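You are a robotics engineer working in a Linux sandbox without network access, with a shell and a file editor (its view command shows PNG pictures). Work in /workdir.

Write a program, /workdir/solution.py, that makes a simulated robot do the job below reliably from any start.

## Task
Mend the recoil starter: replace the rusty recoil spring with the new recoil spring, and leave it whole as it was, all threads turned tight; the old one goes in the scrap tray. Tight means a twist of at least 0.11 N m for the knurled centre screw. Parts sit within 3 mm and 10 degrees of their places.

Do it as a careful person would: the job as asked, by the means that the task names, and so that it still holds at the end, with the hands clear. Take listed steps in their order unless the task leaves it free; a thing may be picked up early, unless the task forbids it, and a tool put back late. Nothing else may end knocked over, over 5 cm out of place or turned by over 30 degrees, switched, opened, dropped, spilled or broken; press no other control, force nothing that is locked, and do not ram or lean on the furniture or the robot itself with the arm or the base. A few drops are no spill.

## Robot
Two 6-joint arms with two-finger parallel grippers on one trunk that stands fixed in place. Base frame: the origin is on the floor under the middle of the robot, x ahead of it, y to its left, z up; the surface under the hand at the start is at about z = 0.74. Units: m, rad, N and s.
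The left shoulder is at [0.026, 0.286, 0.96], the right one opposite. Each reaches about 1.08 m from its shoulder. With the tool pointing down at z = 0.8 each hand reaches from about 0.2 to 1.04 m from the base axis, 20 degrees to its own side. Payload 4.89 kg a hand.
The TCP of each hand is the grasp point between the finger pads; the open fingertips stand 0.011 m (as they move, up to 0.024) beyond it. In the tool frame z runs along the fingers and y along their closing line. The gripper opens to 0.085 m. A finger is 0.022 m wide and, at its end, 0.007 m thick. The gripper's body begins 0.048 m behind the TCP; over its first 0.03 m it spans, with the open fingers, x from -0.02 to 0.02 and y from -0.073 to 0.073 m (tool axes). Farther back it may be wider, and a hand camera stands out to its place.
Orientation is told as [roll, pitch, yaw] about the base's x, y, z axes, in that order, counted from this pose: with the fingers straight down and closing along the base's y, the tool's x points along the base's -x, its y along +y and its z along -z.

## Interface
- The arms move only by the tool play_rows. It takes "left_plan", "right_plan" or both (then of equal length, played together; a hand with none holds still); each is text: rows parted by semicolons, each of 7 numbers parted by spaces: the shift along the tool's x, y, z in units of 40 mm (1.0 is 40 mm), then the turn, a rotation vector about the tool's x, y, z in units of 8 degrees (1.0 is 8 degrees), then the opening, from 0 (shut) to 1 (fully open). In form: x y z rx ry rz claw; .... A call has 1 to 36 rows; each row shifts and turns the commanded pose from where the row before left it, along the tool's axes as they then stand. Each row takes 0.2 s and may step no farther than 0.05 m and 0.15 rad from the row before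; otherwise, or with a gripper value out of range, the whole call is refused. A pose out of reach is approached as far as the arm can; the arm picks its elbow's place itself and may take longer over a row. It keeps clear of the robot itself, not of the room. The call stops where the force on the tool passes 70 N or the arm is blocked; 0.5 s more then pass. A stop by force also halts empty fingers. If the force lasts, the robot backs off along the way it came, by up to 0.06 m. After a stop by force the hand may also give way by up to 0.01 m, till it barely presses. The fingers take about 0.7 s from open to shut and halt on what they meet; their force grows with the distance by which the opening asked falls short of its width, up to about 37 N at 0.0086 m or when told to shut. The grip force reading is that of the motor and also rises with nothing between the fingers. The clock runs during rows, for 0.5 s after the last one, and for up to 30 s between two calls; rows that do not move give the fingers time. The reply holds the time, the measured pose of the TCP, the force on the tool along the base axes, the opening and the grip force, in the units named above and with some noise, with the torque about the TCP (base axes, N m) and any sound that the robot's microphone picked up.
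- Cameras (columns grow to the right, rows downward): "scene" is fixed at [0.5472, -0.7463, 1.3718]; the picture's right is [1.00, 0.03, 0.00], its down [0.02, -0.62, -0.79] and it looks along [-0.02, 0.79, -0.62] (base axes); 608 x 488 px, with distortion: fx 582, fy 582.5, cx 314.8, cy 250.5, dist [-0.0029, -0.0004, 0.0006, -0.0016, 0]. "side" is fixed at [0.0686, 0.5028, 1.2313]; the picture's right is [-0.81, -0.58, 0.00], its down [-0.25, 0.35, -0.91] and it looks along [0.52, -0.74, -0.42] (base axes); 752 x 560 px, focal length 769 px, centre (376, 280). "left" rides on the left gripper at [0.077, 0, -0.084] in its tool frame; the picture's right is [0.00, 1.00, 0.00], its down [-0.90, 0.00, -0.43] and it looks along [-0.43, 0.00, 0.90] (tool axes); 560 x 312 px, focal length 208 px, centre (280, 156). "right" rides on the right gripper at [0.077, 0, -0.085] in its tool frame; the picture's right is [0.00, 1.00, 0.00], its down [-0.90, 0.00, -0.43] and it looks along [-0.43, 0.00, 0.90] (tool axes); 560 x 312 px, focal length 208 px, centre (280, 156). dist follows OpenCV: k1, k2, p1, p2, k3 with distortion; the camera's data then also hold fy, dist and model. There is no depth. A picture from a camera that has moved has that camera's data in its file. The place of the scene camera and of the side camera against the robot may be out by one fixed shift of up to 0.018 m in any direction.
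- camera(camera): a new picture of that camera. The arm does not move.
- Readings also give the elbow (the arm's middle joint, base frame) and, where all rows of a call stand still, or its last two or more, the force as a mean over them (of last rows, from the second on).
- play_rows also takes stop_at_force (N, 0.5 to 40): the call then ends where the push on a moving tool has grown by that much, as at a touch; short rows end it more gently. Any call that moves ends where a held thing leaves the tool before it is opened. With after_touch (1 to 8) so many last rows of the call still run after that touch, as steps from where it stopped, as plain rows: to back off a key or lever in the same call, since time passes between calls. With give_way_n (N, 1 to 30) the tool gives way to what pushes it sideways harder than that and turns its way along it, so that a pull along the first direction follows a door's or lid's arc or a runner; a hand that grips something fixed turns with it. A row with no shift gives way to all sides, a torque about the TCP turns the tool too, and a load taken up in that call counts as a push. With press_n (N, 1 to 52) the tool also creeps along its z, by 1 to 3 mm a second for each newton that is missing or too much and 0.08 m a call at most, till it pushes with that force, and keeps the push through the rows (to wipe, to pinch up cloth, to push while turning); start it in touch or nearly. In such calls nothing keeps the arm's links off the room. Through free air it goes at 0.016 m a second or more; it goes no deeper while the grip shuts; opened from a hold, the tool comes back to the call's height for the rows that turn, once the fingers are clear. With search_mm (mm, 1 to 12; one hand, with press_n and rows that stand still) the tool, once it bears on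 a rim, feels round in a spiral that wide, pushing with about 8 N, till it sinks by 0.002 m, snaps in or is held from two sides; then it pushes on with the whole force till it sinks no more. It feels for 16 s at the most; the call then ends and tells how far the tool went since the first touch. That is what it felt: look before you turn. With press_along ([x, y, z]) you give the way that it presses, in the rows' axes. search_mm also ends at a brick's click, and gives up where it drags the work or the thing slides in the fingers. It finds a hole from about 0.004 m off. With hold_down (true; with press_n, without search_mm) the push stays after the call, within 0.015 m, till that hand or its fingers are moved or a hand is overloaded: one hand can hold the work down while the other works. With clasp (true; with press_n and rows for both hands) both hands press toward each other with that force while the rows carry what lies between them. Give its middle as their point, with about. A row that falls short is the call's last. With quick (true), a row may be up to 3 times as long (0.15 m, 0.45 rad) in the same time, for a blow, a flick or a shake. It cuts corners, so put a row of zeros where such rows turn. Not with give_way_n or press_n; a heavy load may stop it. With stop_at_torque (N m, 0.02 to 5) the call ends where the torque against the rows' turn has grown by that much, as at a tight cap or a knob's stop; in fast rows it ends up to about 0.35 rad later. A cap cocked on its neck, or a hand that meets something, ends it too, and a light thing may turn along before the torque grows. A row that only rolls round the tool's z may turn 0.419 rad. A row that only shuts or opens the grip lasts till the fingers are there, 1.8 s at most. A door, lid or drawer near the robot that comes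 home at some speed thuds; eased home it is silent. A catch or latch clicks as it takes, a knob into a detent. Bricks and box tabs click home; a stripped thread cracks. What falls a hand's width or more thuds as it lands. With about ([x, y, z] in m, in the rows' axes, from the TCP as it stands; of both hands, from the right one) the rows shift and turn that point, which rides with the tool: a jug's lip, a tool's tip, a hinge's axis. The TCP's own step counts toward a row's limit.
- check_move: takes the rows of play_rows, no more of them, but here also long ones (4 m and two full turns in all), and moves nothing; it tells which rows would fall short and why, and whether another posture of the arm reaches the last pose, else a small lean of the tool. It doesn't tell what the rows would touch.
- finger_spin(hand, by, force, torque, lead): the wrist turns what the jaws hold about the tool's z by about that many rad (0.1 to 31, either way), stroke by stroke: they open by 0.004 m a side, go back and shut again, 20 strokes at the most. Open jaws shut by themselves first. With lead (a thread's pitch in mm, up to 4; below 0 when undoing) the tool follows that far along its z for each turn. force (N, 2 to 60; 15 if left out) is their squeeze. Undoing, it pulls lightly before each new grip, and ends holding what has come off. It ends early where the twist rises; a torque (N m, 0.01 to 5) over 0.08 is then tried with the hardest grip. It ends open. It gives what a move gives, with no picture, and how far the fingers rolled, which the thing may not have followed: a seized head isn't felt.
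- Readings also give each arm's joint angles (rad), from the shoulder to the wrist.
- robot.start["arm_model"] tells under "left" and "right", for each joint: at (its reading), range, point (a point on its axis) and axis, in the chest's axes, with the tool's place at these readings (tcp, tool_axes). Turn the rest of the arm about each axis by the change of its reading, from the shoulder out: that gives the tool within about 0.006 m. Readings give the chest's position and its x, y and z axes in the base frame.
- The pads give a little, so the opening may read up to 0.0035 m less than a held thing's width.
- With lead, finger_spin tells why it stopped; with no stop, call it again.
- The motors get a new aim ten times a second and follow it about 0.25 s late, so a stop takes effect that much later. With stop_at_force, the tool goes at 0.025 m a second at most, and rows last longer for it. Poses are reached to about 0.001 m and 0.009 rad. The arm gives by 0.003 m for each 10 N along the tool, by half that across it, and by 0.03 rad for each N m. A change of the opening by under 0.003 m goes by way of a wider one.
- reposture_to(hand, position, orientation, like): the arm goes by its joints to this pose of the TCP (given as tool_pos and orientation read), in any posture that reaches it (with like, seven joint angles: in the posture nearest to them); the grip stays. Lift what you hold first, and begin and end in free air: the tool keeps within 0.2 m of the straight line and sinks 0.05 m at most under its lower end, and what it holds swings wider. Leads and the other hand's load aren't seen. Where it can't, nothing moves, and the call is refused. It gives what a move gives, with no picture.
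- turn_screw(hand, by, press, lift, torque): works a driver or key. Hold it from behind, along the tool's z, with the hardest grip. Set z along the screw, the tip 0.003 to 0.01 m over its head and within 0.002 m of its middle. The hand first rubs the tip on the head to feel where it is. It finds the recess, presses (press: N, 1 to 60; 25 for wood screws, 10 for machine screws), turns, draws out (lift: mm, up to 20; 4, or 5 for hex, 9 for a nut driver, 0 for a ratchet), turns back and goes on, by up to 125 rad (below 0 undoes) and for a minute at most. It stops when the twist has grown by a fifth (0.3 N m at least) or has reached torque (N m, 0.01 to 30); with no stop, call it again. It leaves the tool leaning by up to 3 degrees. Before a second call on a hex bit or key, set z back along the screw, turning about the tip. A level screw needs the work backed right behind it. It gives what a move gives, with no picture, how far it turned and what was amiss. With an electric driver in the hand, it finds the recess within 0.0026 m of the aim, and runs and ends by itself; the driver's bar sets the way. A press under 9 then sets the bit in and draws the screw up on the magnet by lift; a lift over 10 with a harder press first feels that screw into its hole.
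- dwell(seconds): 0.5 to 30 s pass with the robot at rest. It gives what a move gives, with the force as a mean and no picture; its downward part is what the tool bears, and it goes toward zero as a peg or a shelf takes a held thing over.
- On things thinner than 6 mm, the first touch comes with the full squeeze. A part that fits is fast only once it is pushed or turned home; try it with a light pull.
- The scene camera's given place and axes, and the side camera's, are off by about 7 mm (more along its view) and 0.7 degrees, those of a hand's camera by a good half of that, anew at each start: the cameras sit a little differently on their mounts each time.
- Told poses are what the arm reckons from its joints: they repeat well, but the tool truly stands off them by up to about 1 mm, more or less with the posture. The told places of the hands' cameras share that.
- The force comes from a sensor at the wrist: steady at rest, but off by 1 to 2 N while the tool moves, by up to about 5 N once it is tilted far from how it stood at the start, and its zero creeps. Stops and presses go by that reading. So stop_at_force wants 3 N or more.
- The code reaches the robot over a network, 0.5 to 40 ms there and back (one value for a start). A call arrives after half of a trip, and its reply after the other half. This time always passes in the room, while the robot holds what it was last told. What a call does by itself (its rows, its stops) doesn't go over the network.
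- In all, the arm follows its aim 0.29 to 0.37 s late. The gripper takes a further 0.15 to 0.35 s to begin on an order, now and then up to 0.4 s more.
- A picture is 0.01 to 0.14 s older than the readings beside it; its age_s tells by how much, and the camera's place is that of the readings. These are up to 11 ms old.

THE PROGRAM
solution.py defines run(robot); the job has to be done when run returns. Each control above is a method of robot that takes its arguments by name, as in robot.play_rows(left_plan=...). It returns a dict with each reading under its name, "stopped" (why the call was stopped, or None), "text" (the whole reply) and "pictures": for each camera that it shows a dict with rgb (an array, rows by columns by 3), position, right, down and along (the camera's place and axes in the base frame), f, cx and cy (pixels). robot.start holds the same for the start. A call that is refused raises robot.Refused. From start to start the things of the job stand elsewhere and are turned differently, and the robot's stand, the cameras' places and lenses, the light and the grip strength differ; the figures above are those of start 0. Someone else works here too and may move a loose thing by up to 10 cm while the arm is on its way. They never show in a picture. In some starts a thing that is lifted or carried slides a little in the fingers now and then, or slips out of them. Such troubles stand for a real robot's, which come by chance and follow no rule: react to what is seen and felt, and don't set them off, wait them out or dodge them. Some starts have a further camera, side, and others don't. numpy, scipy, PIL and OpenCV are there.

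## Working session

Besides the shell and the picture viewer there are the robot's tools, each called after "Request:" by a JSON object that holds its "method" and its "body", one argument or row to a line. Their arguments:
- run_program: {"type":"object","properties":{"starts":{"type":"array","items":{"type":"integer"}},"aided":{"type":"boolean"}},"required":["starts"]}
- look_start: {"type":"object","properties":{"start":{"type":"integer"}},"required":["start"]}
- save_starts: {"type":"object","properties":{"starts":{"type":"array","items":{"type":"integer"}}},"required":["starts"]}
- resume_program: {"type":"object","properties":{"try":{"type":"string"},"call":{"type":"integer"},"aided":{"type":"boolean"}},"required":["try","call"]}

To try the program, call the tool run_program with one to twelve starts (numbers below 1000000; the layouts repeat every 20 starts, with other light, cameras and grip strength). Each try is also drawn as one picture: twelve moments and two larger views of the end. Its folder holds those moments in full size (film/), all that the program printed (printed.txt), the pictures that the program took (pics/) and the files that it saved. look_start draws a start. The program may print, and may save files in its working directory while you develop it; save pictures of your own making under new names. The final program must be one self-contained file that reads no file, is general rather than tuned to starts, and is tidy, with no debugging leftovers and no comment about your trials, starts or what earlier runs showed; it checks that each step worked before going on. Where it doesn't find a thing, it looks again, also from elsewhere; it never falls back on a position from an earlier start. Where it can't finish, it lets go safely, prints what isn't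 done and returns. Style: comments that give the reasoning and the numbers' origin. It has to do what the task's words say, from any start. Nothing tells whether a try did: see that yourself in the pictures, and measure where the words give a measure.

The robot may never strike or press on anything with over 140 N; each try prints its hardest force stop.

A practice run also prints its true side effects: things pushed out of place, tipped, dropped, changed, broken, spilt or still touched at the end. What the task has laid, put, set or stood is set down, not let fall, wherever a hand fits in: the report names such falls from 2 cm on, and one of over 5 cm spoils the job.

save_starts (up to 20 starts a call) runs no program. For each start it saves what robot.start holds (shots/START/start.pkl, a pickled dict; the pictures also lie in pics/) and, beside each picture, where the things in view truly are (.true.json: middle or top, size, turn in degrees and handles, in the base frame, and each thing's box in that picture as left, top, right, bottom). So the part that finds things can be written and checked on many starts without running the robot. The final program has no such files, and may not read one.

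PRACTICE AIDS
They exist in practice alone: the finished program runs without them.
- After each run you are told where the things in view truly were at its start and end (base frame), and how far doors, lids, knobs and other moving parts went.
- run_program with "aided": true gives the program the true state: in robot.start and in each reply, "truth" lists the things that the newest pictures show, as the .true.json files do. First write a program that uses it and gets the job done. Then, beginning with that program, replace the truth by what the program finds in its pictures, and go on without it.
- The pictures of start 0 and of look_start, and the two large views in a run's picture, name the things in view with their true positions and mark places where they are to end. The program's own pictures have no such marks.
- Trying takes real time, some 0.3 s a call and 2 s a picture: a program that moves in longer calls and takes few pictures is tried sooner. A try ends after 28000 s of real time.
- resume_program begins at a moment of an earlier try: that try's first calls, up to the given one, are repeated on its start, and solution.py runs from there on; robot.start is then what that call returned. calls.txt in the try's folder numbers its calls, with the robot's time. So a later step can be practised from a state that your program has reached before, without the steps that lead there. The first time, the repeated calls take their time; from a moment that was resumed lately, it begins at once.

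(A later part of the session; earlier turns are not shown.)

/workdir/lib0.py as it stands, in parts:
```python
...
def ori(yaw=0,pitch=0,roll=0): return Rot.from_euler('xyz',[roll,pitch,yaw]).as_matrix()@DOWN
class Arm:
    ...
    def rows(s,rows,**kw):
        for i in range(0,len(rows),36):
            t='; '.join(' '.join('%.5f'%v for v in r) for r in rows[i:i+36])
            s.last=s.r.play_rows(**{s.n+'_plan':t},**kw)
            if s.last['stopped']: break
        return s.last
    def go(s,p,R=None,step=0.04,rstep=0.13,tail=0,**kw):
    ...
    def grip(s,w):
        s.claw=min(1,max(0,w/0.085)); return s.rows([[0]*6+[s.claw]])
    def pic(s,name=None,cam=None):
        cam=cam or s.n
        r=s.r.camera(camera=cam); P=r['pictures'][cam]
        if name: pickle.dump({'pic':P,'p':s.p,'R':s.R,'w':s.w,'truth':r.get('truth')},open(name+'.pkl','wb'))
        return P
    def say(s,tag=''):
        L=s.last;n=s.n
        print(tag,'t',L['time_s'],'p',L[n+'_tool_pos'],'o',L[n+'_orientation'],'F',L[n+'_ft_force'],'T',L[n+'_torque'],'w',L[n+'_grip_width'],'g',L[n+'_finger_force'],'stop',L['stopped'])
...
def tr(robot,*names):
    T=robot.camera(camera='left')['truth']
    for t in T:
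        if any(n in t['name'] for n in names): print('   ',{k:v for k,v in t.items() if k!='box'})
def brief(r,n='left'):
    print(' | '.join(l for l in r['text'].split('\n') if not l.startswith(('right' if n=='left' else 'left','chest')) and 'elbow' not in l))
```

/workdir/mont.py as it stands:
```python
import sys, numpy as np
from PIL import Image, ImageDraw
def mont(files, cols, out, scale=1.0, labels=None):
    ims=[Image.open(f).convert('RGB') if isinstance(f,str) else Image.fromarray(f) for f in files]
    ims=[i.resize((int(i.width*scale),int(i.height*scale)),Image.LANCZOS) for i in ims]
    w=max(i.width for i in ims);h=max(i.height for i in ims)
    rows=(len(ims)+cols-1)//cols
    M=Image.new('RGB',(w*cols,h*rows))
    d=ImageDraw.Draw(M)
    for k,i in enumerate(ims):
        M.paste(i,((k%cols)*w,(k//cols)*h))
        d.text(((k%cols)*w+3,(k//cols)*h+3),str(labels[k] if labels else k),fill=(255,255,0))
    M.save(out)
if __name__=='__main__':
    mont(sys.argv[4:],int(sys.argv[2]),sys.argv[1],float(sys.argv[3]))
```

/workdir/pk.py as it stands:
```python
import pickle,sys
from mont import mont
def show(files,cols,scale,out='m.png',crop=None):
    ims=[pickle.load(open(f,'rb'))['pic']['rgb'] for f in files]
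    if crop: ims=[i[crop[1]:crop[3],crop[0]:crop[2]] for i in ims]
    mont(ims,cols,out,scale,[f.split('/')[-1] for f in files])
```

Request:
{"method": "resume_program", "body": {
  "try": "runs/007_start0",
  "call": 84,
  "aided": true
}}

```text
start 0: the program ran to its end; ended at 346 s after 31 calls; force stops 0; side effects: none; picture: runs/008_start0/film.png
truly, at the start (base frame, m): new recoil spring middle [0.454, 0.042, 0.747], turned -13.0 degrees; rope reel middle [0.61, 0.02, 0.785], turned -90.0 degrees; yellow starter pawl middle [0.61, 0.002, 0.8], turned -90.0 degrees; yellow starter pawl middle [0.61, 0.038, 0.8], turned 90.0 degrees; friction coil middle [0.61, 0.02, 0.801], turned -90.0 degrees; cam plate middle [0.61, 0.02, 0.815], turned -90.0 degrees; knurled centre screw middle [0.61, 0.02, 0.823], turned -90.0 degrees; scrap tray top [0.57, -0.285, 0.744], turned 90.0 degrees; scrap tray middle [0.57, -0.285, 0.754], turned -90.0 degrees; starter leaflet middle [0.849, -0.085, 0.873], turned -77.0 degrees
truly, at the end (base frame, m): new recoil spring middle [0.454, 0.042, 0.747], turned -13.0 degrees; rope reel middle [0.52, 0.2, 0.758], turned -90.0 degrees; yellow starter pawl middle [0.52, 0.182, 0.773], turned -90.0 degrees; yellow starter pawl middle [0.52, 0.219, 0.773], turned 90.0 degrees; friction coil middle [0.52, 0.2, 0.774], turned -93.0 degrees; cam plate middle [0.611, 0.17, 0.746], turned -90.0 degrees; knurled centre screw middle [0.6, -0.146, 0.763], turned -85.0 degrees; rusty recoil spring middle [0.61, 0.02, 0.761], turned -90.0 degrees; scrap tray top [0.57, -0.285, 0.744], turned 90.0 degrees; starter leaflet middle [0.849, -0.085, 0.873], turned -77.0 degrees; scrap tray middle [0.57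, -0.285, 0.754], turned -90.0 degrees; bronze pivot bush middle [0.64, -0.62, 0.757], turned -90.0 degrees; bronze pivot bush middle [0.64, -0.67, 0.757], turned -90.0 degrees; rubber damper middle [0.698, -0.62, 0.756], turned -90.0 degrees
': -13.0, 'tilt': 0, 'foot_top_z': [0.74, 0.753]}
    {'name': 'rope reel', 'centre': [0.611, 0.02, 0.853], 'size': [0.104, 0.104, 0.036], 'yaw': -90.0, 'tilt': 0, 'foot_top_z': [0.835, 0.871]}
    {'name': 'yellow starter pawl', 'centre': [0.61, 0.002, 0.868], 'size': [0.011, 0.03, 0.014], 'yaw': -90.0, 'tilt': 0, 'foot_top_z': [0.861, 0.876]}
    {'name': 'yellow starter pawl', 'centre': [0.61, 0.039, 0.869], 'size': [0.011, 0.03, 0.014], 'yaw': 90.0, 'tilt': 0, 'foot_top_z': [0.861, 0.876]}
    {'name': 'friction coil', 'centre': [0.61, 0.02, 0.869], 'size': [0.02, 0.019, 0.016], 'yaw': -93.0, 'tilt': 0, 'foot_top_z': [0.861, 0.877]}
 t 329.7 p [0.5197, 0.2008, 0.7796] o [0.004, -0.003, -1.573] F [-0.6, -0.3, 0.4] T [0.05, -0.04, -0.01] w 0.0559 g 36.1 stop stopped in row 6 (left hand): the force on the tool changed by as much as was asked; the commanded pose now lies on the row's line, as far along as the tool got
    {'name': 'new recoil spring', 'centre': [0.454, 0.042, 0.747], 'size': [0.052, 0.052, 0.013], 'yaw': -13.0, 'tilt': 0, 'foot_top_z': [0.74, 0.753]}
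    {'name': 'rope reel', 'centre': [0.52, 0.2, 0.758], 'size': [0.104, 0.104, 0.036], 'yaw': -90.0, 'tilt': 0, 'foot_top_z': [0.74, 0.775]}
    {'name': 'yellow starter pawl', 'centre': [0.52, 0.182, 0.773], 'size': [0.011, 0.03, 0.014], 'yaw': -90.0, 'tilt': 0, 'foot_top_z': [0.766, 0.78]}
    {'name': 'yellow starter pawl', 'centre': [0.52, 0.219, 0.773], 'size': [0.011, 0.03, 0.014], 'yaw': 90.0, 'tilt': 0, 'foot_top_z': [0.766, 0.78]}
    {'name': 'friction coil', 'centre': [0.52, 0.2, 0.774], 'size': [0.02, 0.019, 0.016], 'yaw': -93.0, 'tilt': 0, 'foot_top_z': [0.766, 0.782]}
    {'name': 'rusty recoil spring', 'centre': [0.61, 0.02, 0.761], 'size': [0.052, 0.052, 0.013], 'yaw': -90.0, 'tilt': 0, 'foot_top_z': [0.754, 0.767]}
    {'name': 'rusty recoil spring', 'centre': [0.61, 0.02, 0.761], 'size': [0.052, 0.052, 0.013], 'yaw': -90.0, 'tilt': 0, 'foot_top_z': [0.754, 0.767]}
 t 342.3 p [0.6101, 0.0207, 0.8003] o [-0.004, 0.0, 0.0] F [0.6, 0.0, 0.4] T [-0.02, 0.08, 0.0] w 0.066 g 0.1 stop None
 t 345.3 p [0.6102, 0.0205, 0.7732] o [0.005, 0.0, 0.0] F [-0.6, -0.1, 0.6] T [0.01, -0.08, 0.03] w 0.066 g 0.0 stop stopped in row 12 (left hand): the force on the tool changed by as much as was asked; the commanded pose now lies on the row's line, as far along as the tool got
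 t 346.1 p [0.6102, 0.0206, 0.7774] o [0.005, 0.0, 0.0] F [-0.6, -0.4, -0.6] T [0.03, -0.09, 0.0] w 0.066 g 0.1 stop None
```

```bash
cd /workdir; head -5 runs/008_start0/printed.txt; python3 -c "
from pk import *
show([f'runs/008_start0/{n}.pkl' for n in ['c0','c1','c2','c3','c4','d0','d1','d2','d3']],3,2.4,'m2.png',(150,40,410,260))
"
```

```text
 t 317.3 p [0.6105, 0.0204, 0.8059] o [-0.005, -0.002, -1.569] F [-0.4, -0.4, 0.0] T [0.04, -0.07, 0.0] w 0.0665 g 0.1 stop None
 t 319.2 p [0.6102, 0.0203, 0.8062] o [-0.002, -0.003, -1.574] F [-0.2, 0.0, -0.1] T [-0.02, -0.02, 0.02] w 0.0559 g 36.4 stop None
 t 322.7 p [0.6103, 0.0203, 0.8744] o [0.0, 0.005, -1.574] F [-0.2, -1.0, -1.3] T [0.13, -0.03, -0.01] w 0.0559 g 36.3 stop None
    {'name': 'new recoil spring', 'centre': [0.454, 0.042, 0.747], 'size': [0.052, 0.052, 0.013], 'yaw': -13.0, 'tilt': 0, 'foot_top_z': [0.74, 0.753]}
    {'name': 'rope reel', 'centre': [0.611, 0.02, 0.853], 'size': [0.104, 0.104, 0.036], 'yaw': -90.0, 'tilt': 0, 'foot_top_z': [0.835, 0.871]}
```

View /workdir/m2.png

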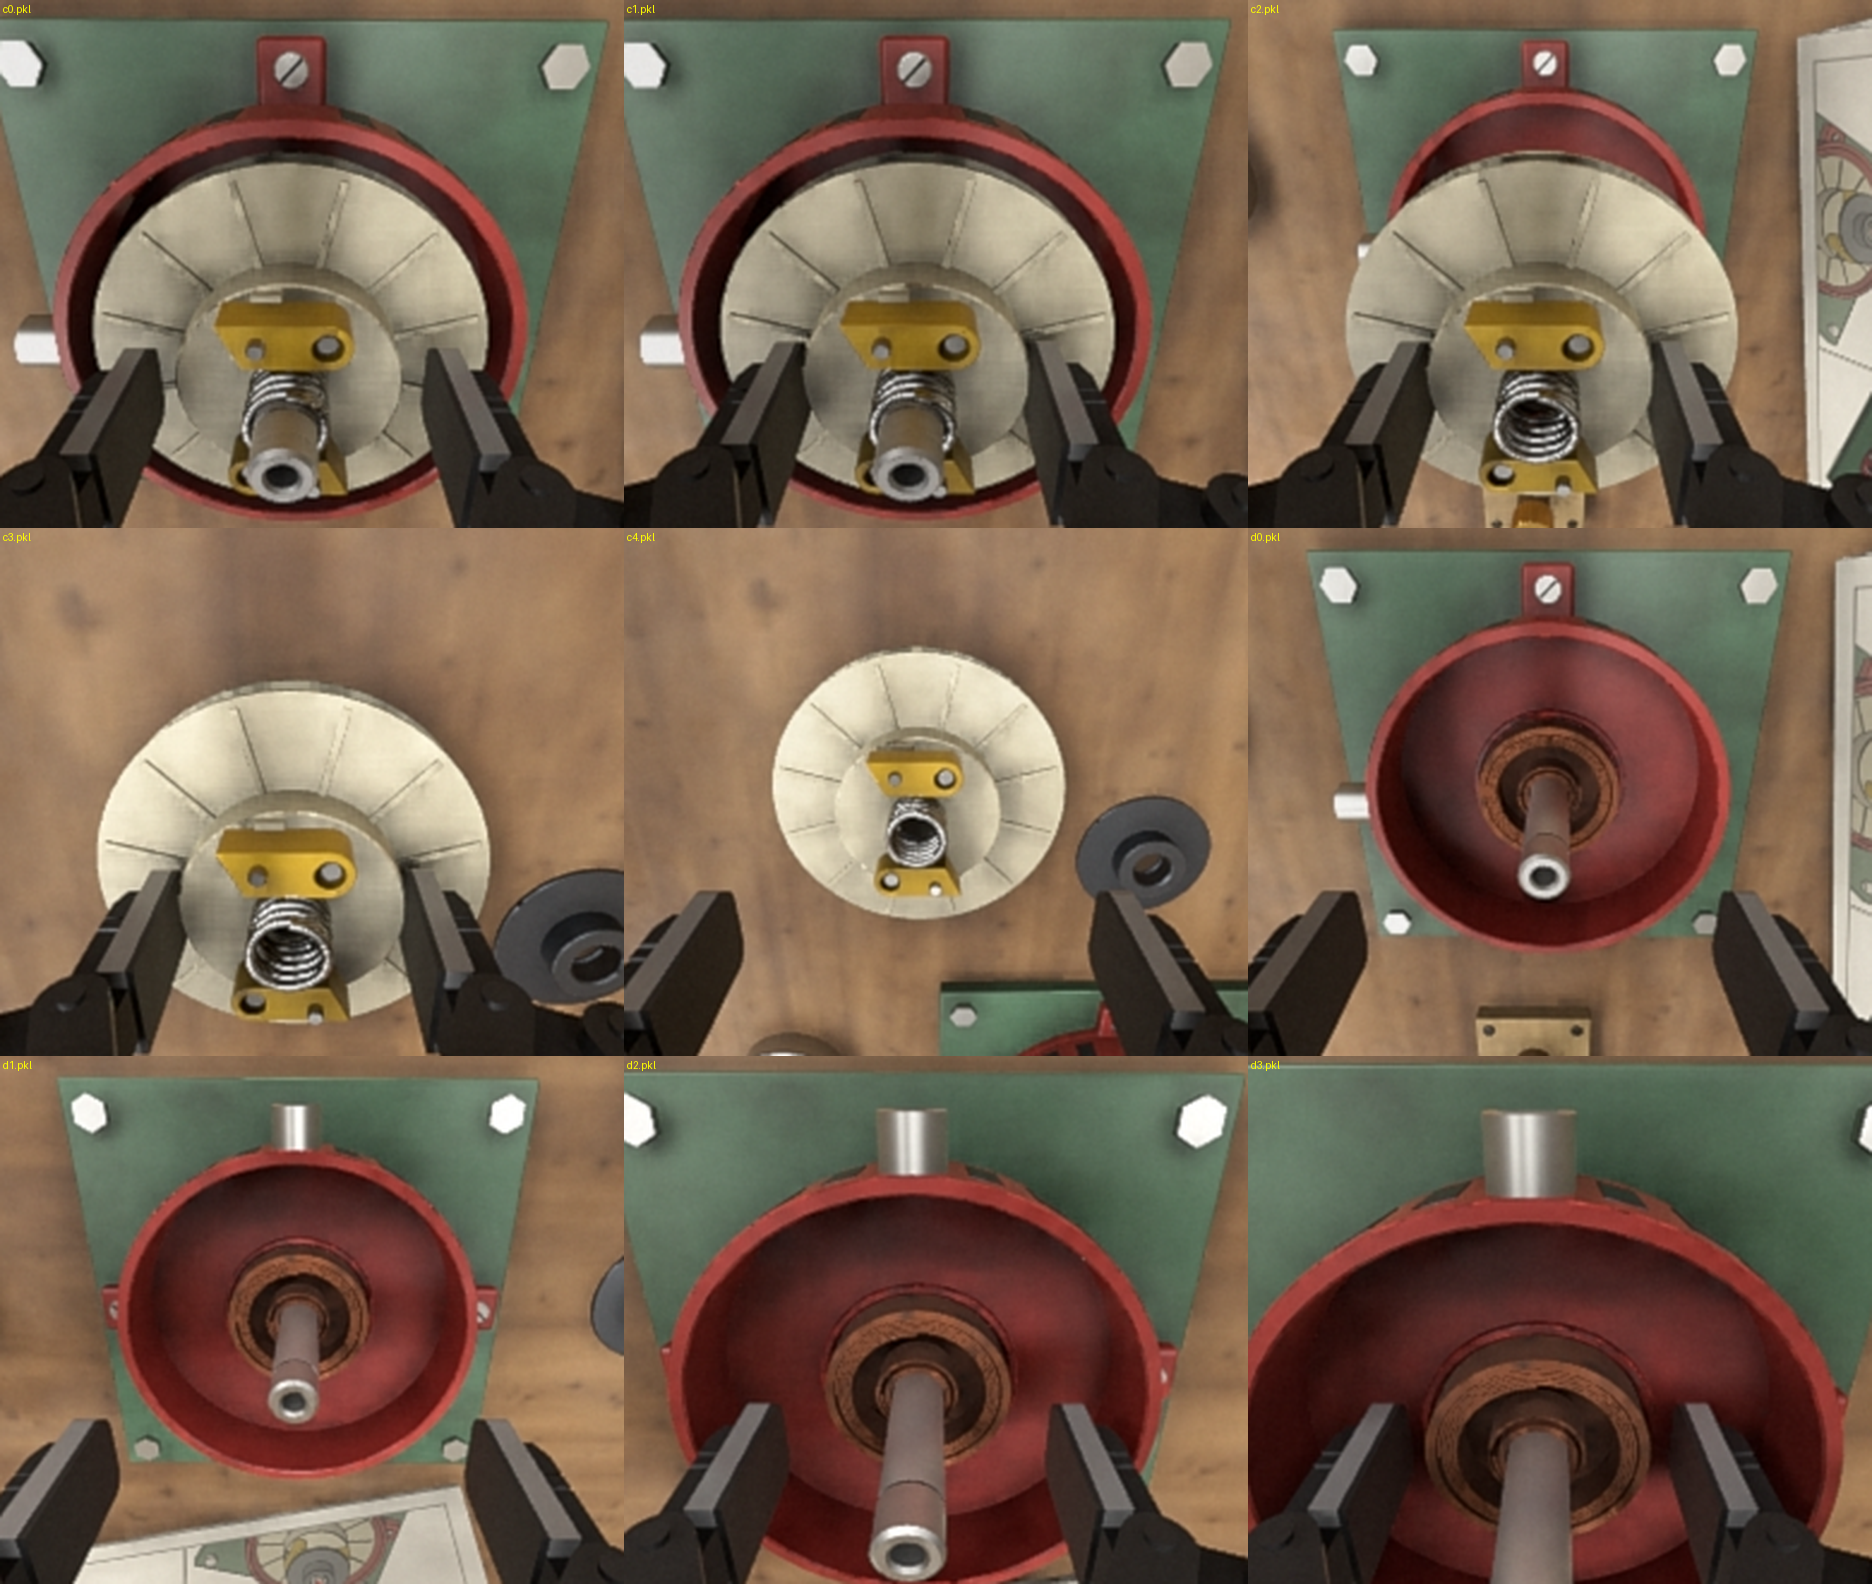

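```bash
cd /workdir; cat lib0.py > solution.py; cat >> solution.py <<'E'
def run(robot):
    L=Arm(robot,'left');L.claw=0.066/0.085
    Y=-1.5708
    L.go([0.61,0.02,0.780],ori(0));L.grip(0);L.say('old');L.pic('e0')
    L.go([0.61,0.02,0.86],ori(0),step=0.005);L.say();L.pic('e1');tr(robot,'rusty')
    L.go([0.57,-0.285,0.86]);L.go([0.57,-0.285,0.79]);L.pic('e2')
    L.go([0.57,-0.285,0.76],step=0.003,stop_at_force=4);L.say('tray')
    L.grip(0.066);L.go([0.57,-0.285,0.86]);L.pic('e3');tr(robot,'rusty')
    L.go([0.454,0.042,0.86]);L.grip(0.085);L.go([0.454,0.042,0.80]);L.pic('f0')
    L.go([0.454,0.042,0.7655],step=0.01);L.grip(0);L.say('new');L.pic('f1')
    L.go([0.454,0.042,0.86]);L.go([0.61,0.02,0.86]);L.go([0.61,0.02,0.852]);L.pic('f2');tr(robot,'new')
    L.go([0.61,0.02,0.775],step=0.004,stop_at_force=4);L.say('new in');L.pic('f3');tr(robot,'new')
    L.grip(0.066);L.go([0.61,0.02,0.87]);L.pic('f4');tr(robot,'new')
    L.go([0.52,0.2,0.87],ori(Y));L.go([0.52,0.2,0.80]);L.go([0.52,0.2,0.779],step=0.005);L.grip(0);L.say('reel')
    L.go([0.52,0.2,0.875],step=0.015);L.go([0.61,0.02,0.875],step=0.015);L.go([0.61,0.02,0.866],step=0.015);L.pic('g0');tr(robot,'reel','friction')
    L.go([0.61,0.02,0.80],step=0.004,stop_at_force=4);L.say('reel in');L.pic('g1');tr(robot,'reel','friction','pawl')
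E
```

```text
(no output)
```

Request:
{"method": "resume_program", "body": {
  "try": "runs/008_start0",
  "call": 115,
  "aided": true
}}

```text
start 0: the program ran to its end; ended at 399 s after 45 calls; force stops 0; side effects: rs reel is still touched; picture: runs/009_start0/film.png
truly, at the start (base frame, m): new recoil spring middle [0.454, 0.042, 0.747], turned -13.0 degrees; rope reel middle [0.61, 0.02, 0.785], turned -90.0 degrees; yellow starter pawl middle [0.61, 0.002, 0.8], turned -90.0 degrees; yellow starter pawl middle [0.61, 0.038, 0.8], turned 90.0 degrees; friction coil middle [0.61, 0.02, 0.801], turned -90.0 degrees; cam plate middle [0.61, 0.02, 0.815], turned -90.0 degrees; knurled centre screw middle [0.61, 0.02, 0.823], turned -90.0 degrees; scrap tray top [0.57, -0.285, 0.744], turned 90.0 degrees; scrap tray middle [0.57, -0.285, 0.754], turned -90.0 degrees; starter leaflet middle [0.849, -0.085, 0.873], turned -77.0 degrees
truly, at the end (base frame, m): new recoil spring middle [0.61, 0.02, 0.761], turned -14.0 degrees; rope reel middle [0.611, 0.02, 0.785], turned -90.0 degrees; yellow starter pawl middle [0.611, 0.001, 0.8], turned -90.0 degrees; yellow starter pawl middle [0.61, 0.038, 0.8], turned 90.0 degrees; friction coil middle [0.61, 0.02, 0.801], turned -93.0 degrees; cam plate middle [0.611, 0.17, 0.746], turned -90.0 degrees; knurled centre screw middle [0.6, -0.146, 0.763], turned -85.0 degrees; rusty recoil spring middle [0.569, -0.286, 0.75], turned -90.0 degrees; scrap tray top [0.57, -0.285, 0.744], turned 90.0 degrees; starter leaflet middle [0.849, -0.085, 0.873], turned -77.0 degrees; scrap tray middle [0.57, -0.285, 0.754], turned -90.0 degrees; bronze pivot bush middle [0.64, -0.62, 0.757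], turned -90.0 degrees; bronze pivot bush middle [0.64, -0.67, 0.757], turned -90.0 degrees; rubber damper middle [0.698, -0.62, 0.756], turned -90.0 degrees
 36.8 stop stopped in row 9 (left hand): the force on the tool changed by as much as was asked; the commanded pose now lies on the row's line, as far along as the tool got
    {'name': 'rusty recoil spring', 'centre': [0.569, -0.286, 0.75], 'size': [0.052, 0.052, 0.013], 'yaw': -90.0, 'tilt': 0, 'foot_top_z': [0.744, 0.757]}
new t 369.9 p [0.4539, 0.0425, 0.7656] o [0.002, -0.004, 0.0] F [-0.4, -0.5, 0.6] T [0.06, -0.07, 0.01] w 0.0503 g 35.6 stop None
    {'name': 'new recoil spring', 'centre': [0.609, 0.02, 0.834], 'size': [0.052, 0.052, 0.013], 'yaw': -14.0, 'tilt': 0, 'foot_top_z': [0.827, 0.84]}
new in t 378.3 p [0.6101, 0.0202, 0.7792] o [0.001, -0.004, 0.0] F [-0.8, -0.4, 0.8] T [0.04, -0.1, 0.03] w 0.0503 g 35.9 stop stopped in row 20 (left hand): the force on the tool changed by as much as was asked; the commanded pose now lies on the row's line, as far along as the tool got
    {'name': 'new recoil spring', 'centre': [0.61, 0.02, 0.761], 'size': [0.052, 0.052, 0.013], 'yaw': -14.0, 'tilt': 0, 'foot_top_z': [0.754, 0.767]}
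    {'name': 'new recoil spring', 'centre': [0.61, 0.02, 0.761], 'size': [0.052, 0.052, 0.013], 'yaw': -14.0, 'tilt': 0, 'foot_top_z': [0.754, 0.767]}
reel t 388.8 p [0.5192, 0.2005, 0.779] o [-0.002, 0.0, -1.567] F [-0.5, -0.3, -0.3] T [0.03, -0.12, 0.01] w 0.0559 g 36.3 stop None
    {'name': 'rope reel', 'centre': [0.61, 0.02, 0.846], 'size': [0.104, 0.104, 0.036], 'yaw': -90.0, 'tilt': 0, 'foot_top_z': [0.828, 0.863]}
    {'name': 'friction coil', 'centre': [0.61, 0.02, 0.862], 'size': [0.02, 0.019, 0.016], 'yaw': -93.0, 'tilt': 0, 'foot_top_z': [0.854, 0.87]}
reel in t 399.2 p [0.6101, 0.0197, 0.8058] o [0.0, 0.0, -1.567] F [-1.3, -0.5, 0.8] T [0.05, -0.13, 0.02] w 0.0559 g 36.6 stop stopped in row 17 (left hand): the force on the tool changed by as much as was asked; the commanded pose now lies on the row's line, as far along as the tool got
    {'name': 'rope reel', 'centre': [0.611, 0.02, 0.785], 'size': [0.104, 0.104, 0.036], 'yaw': -90.0, 'tilt': 0, 'foot_top_z': [0.767, 0.803]}
    {'name': 'yellow starter pawl', 'centre': [0.611, 0.001, 0.8], 'size': [0.011, 0.03, 0.014], 'yaw': -90.0, 'tilt': 0, 'foot_top_z': [0.793, 0.808]}
    {'name': 'yellow starter pawl', 'centre': [0.61, 0.038, 0.8], 'size': [0.011, 0.03, 0.014], 'yaw': 90.0, 'tilt': 0, 'foot_top_z': [0.793, 0.808]}
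    {'name': 'friction coil', 'centre': [0.61, 0.02, 0.801], 'size': [0.02, 0.019, 0.016], 'yaw': -93.0, 'tilt': 0, 'foot_top_z': [0.793, 0.809]}
```

```bash
cd /workdir; cat lib0.py > solution.py; cat >> solution.py <<'E'
def run(robot):
    L=Arm(robot,'left');L.claw=0
    L.grip(0.066);L.go([0.61,0.02,0.88]);L.go([0.611,0.17,0.88],ori(0));L.grip(0.04)
    L.go([0.611,0.17,0.79]);L.go([0.611,0.17,0.769],step=0.005);L.grip(0);L.say('cam')
    L.go([0.611,0.17,0.87]);L.go([0.61,0.02,0.87]);L.go([0.61,0.02,0.857]);L.pic('h0')
    L.go([0.61,0.02,0.83],step=0.004,stop_at_force=4);L.say('cam in');L.pic('h1');tr(robot,'cam')
    L.grip(0.04);L.go([0.61,0.02,0.88]);L.go([0.6,-0.1455,0.88]);L.go([0.6,-0.1455,0.82]);L.pic('h2')
    L.go([0.6,-0.1455,0.7875],step=0.005);L.grip(0);L.say('screw')
    L.go([0.6,-0.1455,0.88]);L.go([0.61,0.02,0.88]);L.go([0.61,0.02,0.865]);L.pic('h3')
    L.go([0.61,0.02,0.84],step=0.003,stop_at_force=4);L.say('screw in');L.pic('h4');tr(robot,'screw')
    r=robot.finger_spin(hand='left',by=31,force=15,lead=1.0,torque=0.16);L.last=r;brief(r);tr(robot,'screw')
    r=robot.finger_spin(hand='left',by=31,force=15,lead=1.0,torque=0.16);L.last=r;brief(r);tr(robot,'screw')
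E
python3 -c "
from pk import *
show([f'runs/009_start0/{n}.pkl' for n in ['e0','e1','e2','e3','f0','f1','f2','f3','f4']],3,4,'m2.png',(200,110,360,240))
"
```

```text
(no output)
```

Request:
{"method": "resume_program", "body": {
  "try": "runs/009_start0",
  "call": 160,
  "aided": true
}}

```text
start 0: the program ran to its end; ended at 556 s after 32 calls; force stops 0; side effects: none; picture: runs/010_start0/film.png
truly, at the start (base frame, m): new recoil spring middle [0.454, 0.042, 0.747], turned -13.0 degrees; rope reel middle [0.61, 0.02, 0.785], turned -90.0 degrees; yellow starter pawl middle [0.61, 0.002, 0.8], turned -90.0 degrees; yellow starter pawl middle [0.61, 0.038, 0.8], turned 90.0 degrees; friction coil middle [0.61, 0.02, 0.801], turned -90.0 degrees; cam plate middle [0.61, 0.02, 0.815], turned -90.0 degrees; knurled centre screw middle [0.61, 0.02, 0.823], turned -90.0 degrees; scrap tray top [0.57, -0.285, 0.744], turned 90.0 degrees; scrap tray middle [0.57, -0.285, 0.754], turned -90.0 degrees; starter leaflet middle [0.849, -0.085, 0.873], turned -77.0 degrees
truly, at the end (base frame, m): new recoil spring middle [0.61, 0.02, 0.761], turned -14.0 degrees; rope reel middle [0.611, 0.02, 0.785], turned -90.0 degrees; yellow starter pawl middle [0.611, 0.001, 0.8], turned -90.0 degrees; yellow starter pawl middle [0.61, 0.038, 0.8], turned 90.0 degrees; friction coil middle [0.61, 0.02, 0.801], turned -93.0 degrees; cam plate middle [0.61, 0.019, 0.815], turned -90.0 degrees; knurled centre screw middle [0.61, 0.02, 0.823], turned 101.0 degrees; rusty recoil spring middle [0.569, -0.286, 0.75], turned -90.0 degrees; scrap tray top [0.57, -0.285, 0.744], turned 90.0 degrees; starter leaflet middle [0.849, -0.085, 0.873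], turned -77.0 degrees; scrap tray middle [0.57, -0.285, 0.754], turned -90.0 degrees; bronze pivot bush middle [0.64, -0.62, 0.757], turned -90.0 degrees; bronze pivot bush middle [0.64, -0.67, 0.757], turned -90.0 degrees; rubber damper middle [0.698, -0.62, 0.756], turned -90.0 degrees
cam t 410.3 p [0.6109, 0.1687, 0.769] o [0.0, 0.0, 0.0] F [-1.2, -0.4, -0.1] T [0.0, -0.17, 0.0] w 0.026 g 36.2 stop None
cam in t 415.8 p [0.6103, 0.0194, 0.8377] o [0.0, -0.002, 0.0] F [-1.2, -0.8, 1.0] T [0.11, -0.16, 0.01] w 0.026 g 37.1 stop stopped in row 7 (left hand): the force on the tool changed by as much as was asked; the commanded pose now lies on the row's line, as far along as the tool got
    {'name': 'cam plate', 'centre': [0.61, 0.019, 0.815], 'size': [0.054, 0.054, 0.012], 'yaw': -90.0, 'tilt': 0, 'foot_top_z': [0.809, 0.821]}
screw t 424.3 p [0.5997, -0.1451, 0.7878] o [0.0, -0.002, 0.0] F [-0.8, -0.4, 0.0] T [0.05, -0.11, 0.01] w 0.024 g 36.5 stop None
screw in t 429.8 p [0.6097, 0.0203, 0.8535] o [0.0, 0.0, 0.0] F [-0.9, -0.5, 0.6] T [0.02, -0.09, 0.01] w 0.0236 g 36.9 stop stopped in row 6 (left hand): the force on the tool changed by as much as was asked; the commanded pose now lies on the row's line, as far along as the tool got
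    {'name': 'knurled centre screw', 'centre': [0.61, 0.02, 0.829], 'size': [0.024, 0.024, 0.026], 'yaw': -84.0, 'tilt': 0, 'foot_top_z': [0.816, 0.842]}
time_s: 493.7 | left_tool_pos: [0.6096, 0.0202, 0.8509] | left_orientation: [-0.007, 0.011, -3.142] | left_ft_force: [-0.2, -1.0, -0.1] | left_mean force: [-0.28, -0.98, -0.02] | left_torque: [0.11, -0.02, -0.01] | left_grip_width: 0.0355 | left_finger_force: 0.0 | left_joint angles: [0.435, 0.6, 0.0, 1.562, 2.169, 1.581, -2.707] | fingers rolled: 18.85 | strokes: 7
    {'name': 'knurled centre screw', 'centre': [0.61, 0.02, 0.826], 'size': [0.024, 0.024, 0.026], 'yaw': -84.0, 'tilt': 0, 'foot_top_z': [0.813, 0.839]}
time_s: 555.6 | left_tool_pos: [0.6101, 0.0205, 0.8486] | left_orientation: [0.009, 0.012, 3.142] | left_ft_force: [-0.5, -0.4, -0.7] | left_mean force: [-0.44, -0.66, -0.52] | left_torque: [0.03, -0.06, -0.01] | left_grip_width: 0.0352 | left_finger_force: 0.1 | left_joint angles: [0.429, 0.599, 0.0, 1.573, 2.185, 1.569, -2.712] | fingers rolled: 15.708 | strokes: 6
    {'name': 'knurled centre screw', 'centre': [0.61, 0.02, 0.823], 'size': [0.024, 0.024, 0.026], 'yaw': 101.0, 'tilt': 0, 'foot_top_z': [0.81, 0.836]}
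```

View /workdir/m2.png

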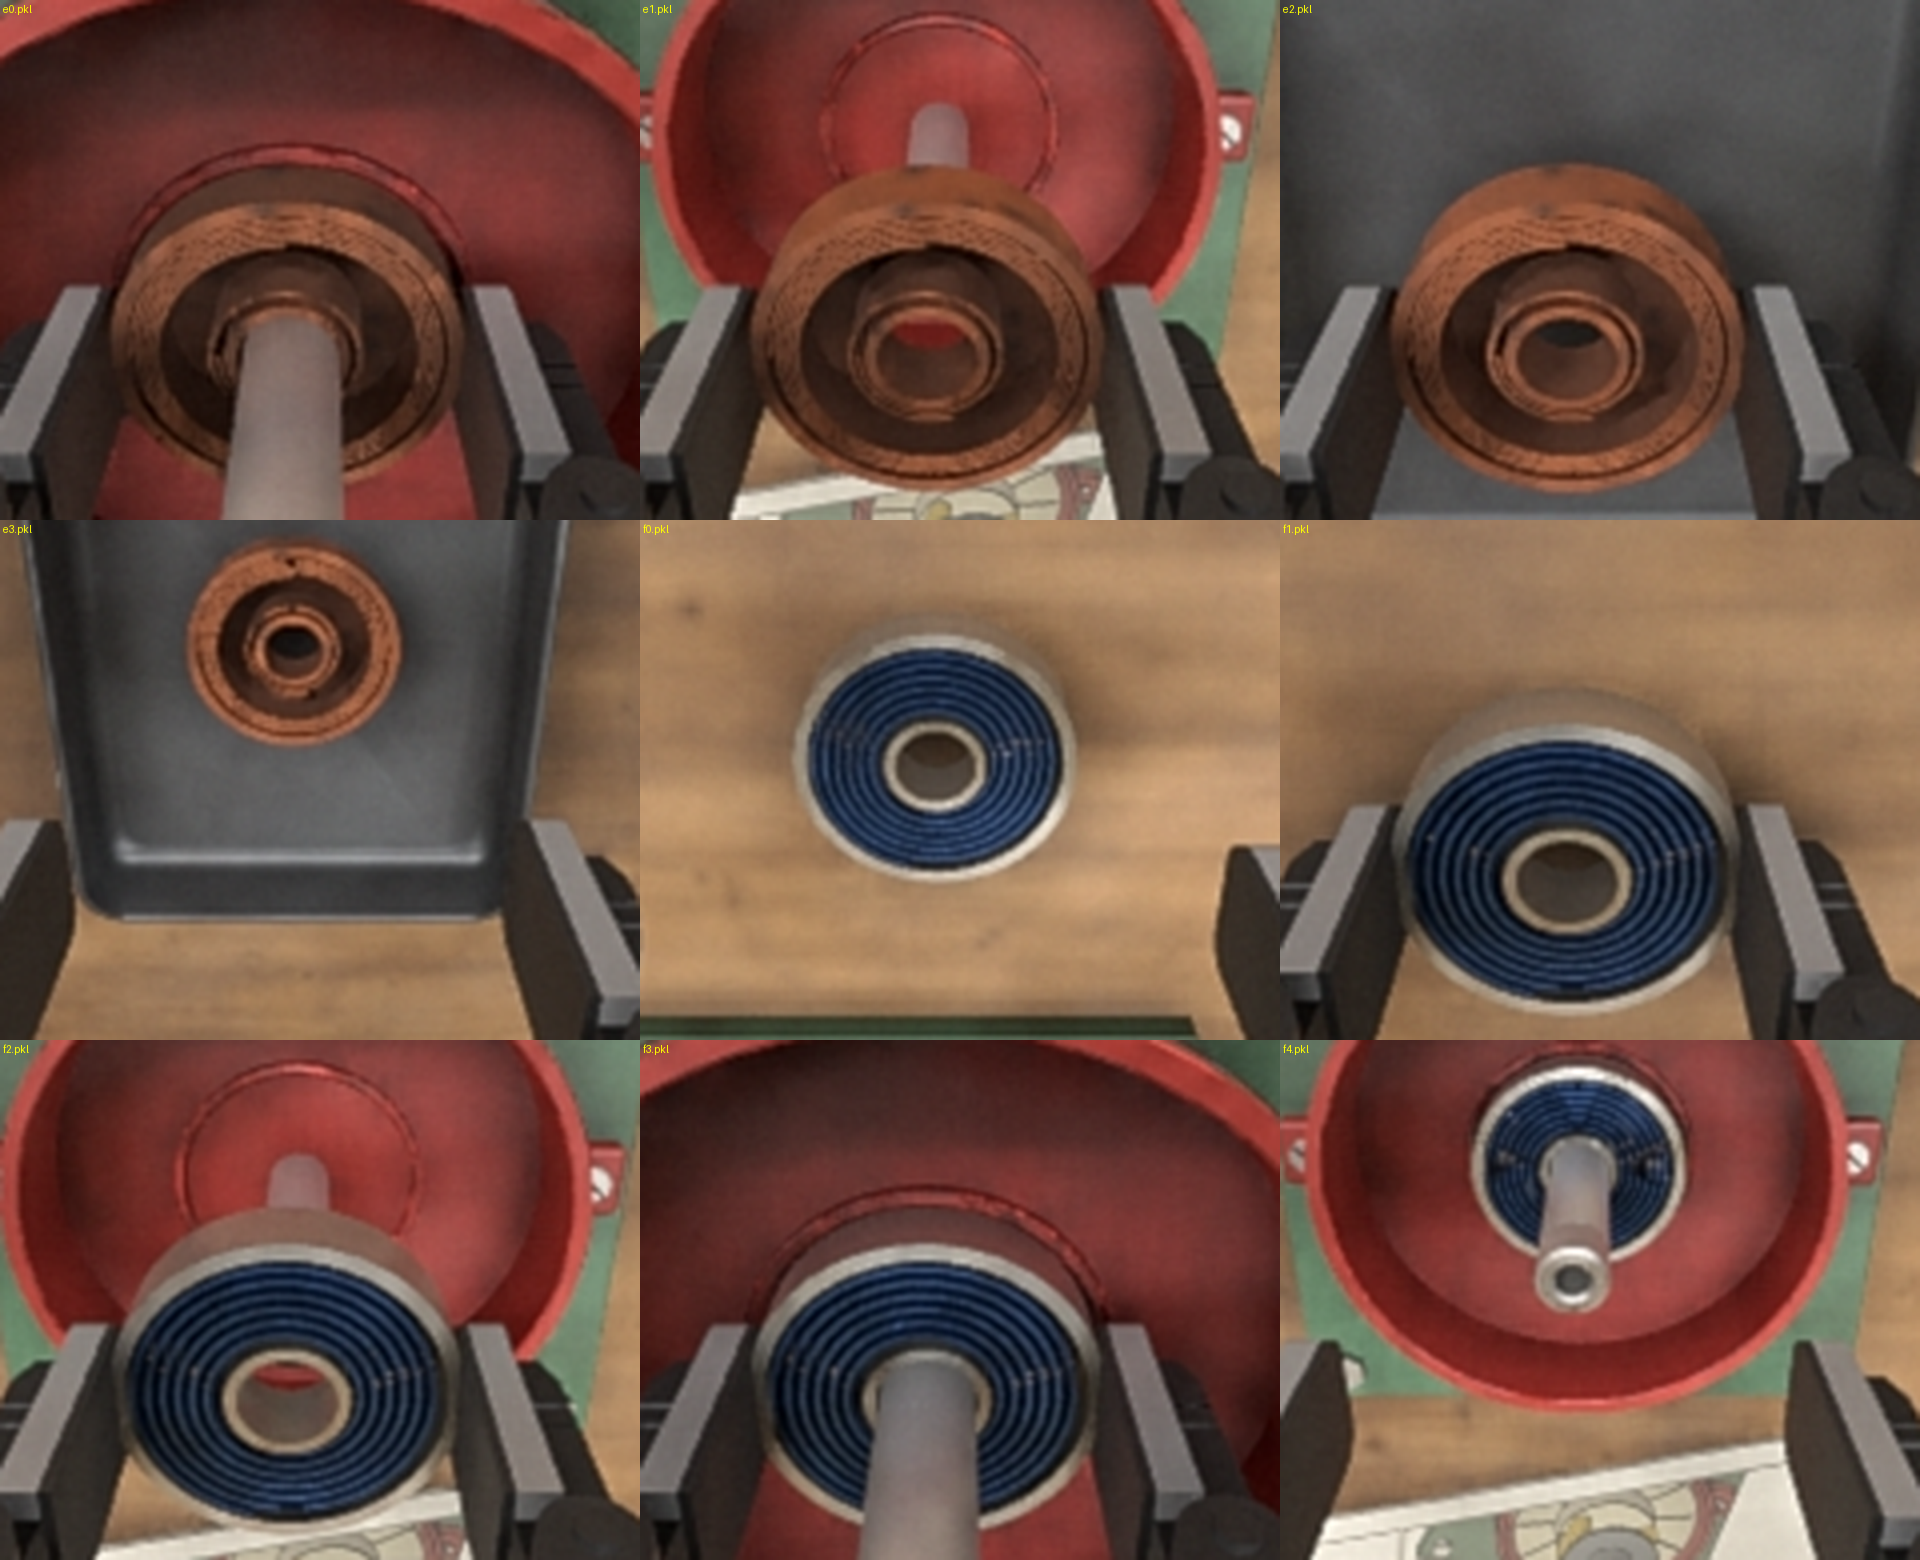

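```bash
cd /workdir; cat lib0.py > solution.py; cat >> solution.py <<'E'
def run(robot):
    L=Arm(robot,'left')
    r=robot.finger_spin(hand='left',by=31,force=15,lead=1.0,torque=0.16);L.last=r;brief(r);tr(robot,'screw')
    L.claw=0.036/0.085
    L.go([0.61,0.02,0.8475],L.R)
    L.grip(0);L.say()
    for i in range(3): r=robot.dwell(seconds=1);L.last=r;brief(r)
    for i in range(8):
        r=L.rows([[0,0,0,0,0,0.2,0]]);L.say()
    tr(robot,'screw')
    r=L.rows([[0,0,0,0,0,-0.2,0]]*2);L.say()
    r=L.rows([[0,0,0,0,0,0.1,0]]*20,stop_at_torque=0.16);brief(r)
    L.grip(0.04);tr(robot,'screw')
E
```

```text
(no output)
```

Request:
{"method": "resume_program", "body": {
  "try": "runs/010_start0",
  "call": 192,
  "aided": true
}}

```text
start 0: the program ran to its end; ended at 607 s after 20 calls; force stops 0; side effects: none; picture: runs/011_start0/film.png
truly, at the start (base frame, m): new recoil spring middle [0.454, 0.042, 0.747], turned -13.0 degrees; rope reel middle [0.61, 0.02, 0.785], turned -90.0 degrees; yellow starter pawl middle [0.61, 0.002, 0.8], turned -90.0 degrees; yellow starter pawl middle [0.61, 0.038, 0.8], turned 90.0 degrees; friction coil middle [0.61, 0.02, 0.801], turned -90.0 degrees; cam plate middle [0.61, 0.02, 0.815], turned -90.0 degrees; knurled centre screw middle [0.61, 0.02, 0.823], turned -90.0 degrees; scrap tray top [0.57, -0.285, 0.744], turned 90.0 degrees; scrap tray middle [0.57, -0.285, 0.754], turned -90.0 degrees; starter leaflet middle [0.849, -0.085, 0.873], turned -77.0 degrees
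truly, at the end (base frame, m): rope reel middle [0.611, 0.02, 0.785], turned -90.0 degrees; yellow starter pawl middle [0.611, 0.001, 0.8], turned -90.0 degrees; yellow starter pawl middle [0.61, 0.038, 0.8], turned 90.0 degrees; friction coil middle [0.61, 0.02, 0.801], turned -93.0 degrees; cam plate middle [0.61, 0.019, 0.815], turned -90.0 degrees; knurled centre screw middle [0.61, 0.02, 0.823], turned -85.0 degrees; rusty recoil spring middle [0.569, -0.286, 0.75], turned -90.0 degrees; scrap tray top [0.57, -0.285, 0.744], turned 90.0 degrees; starter leaflet middle [0.849, -0.085, 0.873], turned -77.0 degrees; scrap tray middle [0.57, -0.285, 0.754], turned -90.0 degrees; bronze pivot bush middle [0.64, -0.62, 0.757], turned -90.0 degrees; bronze pivot bush middle [0.64, -0.67, 0.757], turned -90.0 degrees; rubber damper middle [0.698, -0.62, 0.756], turned -90.0 degrees
_force: [-0.3, -0.6, -0.2] | left_mean force: [-0.39, -0.56, -0.12] | left_torque: [0.04, -0.04, 0.0] | left_grip_width: 0.0231 | left_finger_force: 37.0 | left_joint angles: [0.433, 0.604, 0.0, 1.566, 2.173, 1.578, 0.342]
time_s: 597.0 | left_tool_pos: [0.6096, 0.0202, 0.8476] | left_orientation: [0.005, -0.007, -0.091] | left_ft_force: [-0.4, -0.4, -0.1] | left_mean force: [-0.38, -0.53, -0.09] | left_torque: [0.01, -0.06, 0.0] | left_grip_width: 0.0231 | left_finger_force: 37.3 | left_joint angles: [0.433, 0.604, 0.0, 1.566, 2.173, 1.578, 0.34]
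 t 597.8 p [0.6096, 0.0202, 0.8476] o [0.003, -0.007, -0.113] F [-0.3, -0.9, -0.1] T [0.07, -0.06, 0.19] w 0.0231 g 36.8 stop None
 t 598.7 p [0.6096, 0.0202, 0.8476] o [0.004, -0.007, -0.141] F [-0.7, -0.7, 0.2] T [0.04, -0.1, 0.2] w 0.0231 g 36.6 stop None
 t 599.5 p [0.6096, 0.0203, 0.8475] o [0.004, -0.007, -0.165] F [-0.1, -0.9, -0.3] T [0.07, -0.01, 0.19] w 0.0231 g 36.8 stop None
 t 600.3 p [0.6096, 0.0203, 0.8475] o [0.002, -0.006, -0.196] F [-0.5, -0.8, 0.3] T [0.06, -0.07, 0.28] w 0.0231 g 37.1 stop None
 t 601.2 p [0.6097, 0.0203, 0.8475] o [0.001, -0.007, -0.221] F [-0.3, -0.8, -0.1] T [0.05, -0.05, 0.32] w 0.0231 g 37.0 stop None
 t 602.0 p [0.6097, 0.0203, 0.8475] o [0.002, -0.007, -0.244] F [-0.4, -0.8, 0.0] T [0.08, -0.06, 0.37] w 0.0236 g 36.3 stop None
 t 602.8 p [0.6097, 0.0203, 0.8475] o [0.002, -0.007, -0.279] F [-0.7, -0.8, 0.0] T [0.03, -0.11, 0.33] w 0.0236 g 36.8 stop None
 t 603.7 p [0.6097, 0.0203, 0.8475] o [0.002, -0.007, -0.304] F [-0.7, -0.9, -0.3] T [0.05, -0.1, 0.34] w 0.0236 g 37.0 stop None
    {'name': 'knurled centre screw', 'centre': [0.61, 0.02, 0.823], 'size': [0.024, 0.024, 0.026], 'yaw': -85.0, 'tilt': 0, 'foot_top_z': [0.81, 0.836]}
 t 604.7 p [0.6096, 0.0203, 0.8475] o [0.002, -0.007, -0.263] F [-0.8, -1.2, -0.4] T [0.13, -0.1, -0.05] w 0.0236 g 36.4 stop None
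time_s: 605.8 | left_tool_pos: [0.6096, 0.0203, 0.8475] | left_orientation: [0.002, -0.007, -0.267] | left_ft_force: [-1.0, -0.7, 0.0] | left_torque: [0.09, -0.14, 0.0] | left_grip_width: 0.0236 | left_finger_force: 36.9 | left_joint angles: [0.431, 0.604, 0.0, 1.566, 2.175, 1.574, 0.164] | left joints allow a turn about the tool's z of: [3.142, -2.793] | stopped in row 3 (left hand): the torque grew by the amount asked; the commanded pose is now the measured one
    {'name': 'knurled centre screw', 'centre': [0.61, 0.02, 0.823], 'size': [0.024, 0.024, 0.026], 'yaw': -85.0, 'tilt': 0, 'foot_top_z': [0.81, 0.836]}
```

```bash
cd /workdir; head -4 runs/011_start0/printed.txt
```

```text
time_s: 589.3 | left_tool_pos: [0.6096, 0.0202, 0.8475] | left_orientation: [0.005, -0.007, -0.092] | left_ft_force: [-0.2, -0.4, -0.4] | left_mean force: [-0.1, -0.68, -0.19] | left_torque: [0.02, -0.04, 0.0] | left_grip_width: 0.0352 | left_finger_force: 0.0 | left_joint angles: [0.433, 0.604, 0.0, 1.566, 2.173, 1.578, 0.34] | fingers rolled: 3.159 | strokes: 4 | stopped: the twist at the wrist rose to the torque asked for
    {'name': 'knurled centre screw', 'centre': [0.61, 0.02, 0.823], 'size': [0.024, 0.024, 0.026], 'yaw': -81.0, 'tilt': 0, 'foot_top_z': [0.81, 0.836]}
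 t 592.4 p [0.6096, 0.0202, 0.8476] o [0.005, -0.007, -0.091] F [-0.2, -0.8, 0.3] T [0.06, -0.03, 0.0] w 0.0231 g 37.0 stop None
time_s: 594.0 | left_tool_pos: [0.6096, 0.0202, 0.8476] | left_orientation: [0.005, -0.007, -0.091] | left_ft_force: [-0.2, -0.5, -0.3] | left_mean force: [-0.37, -0.58, -0.11] | left_torque: [0.02, -0.02, 0.01] | left_grip_width: 0.0231 | left_finger_force: 36.8 | left_joint angles: [0.433, 0.604, 0.0, 1.566, 2.173, 1.578, 0.342]
```

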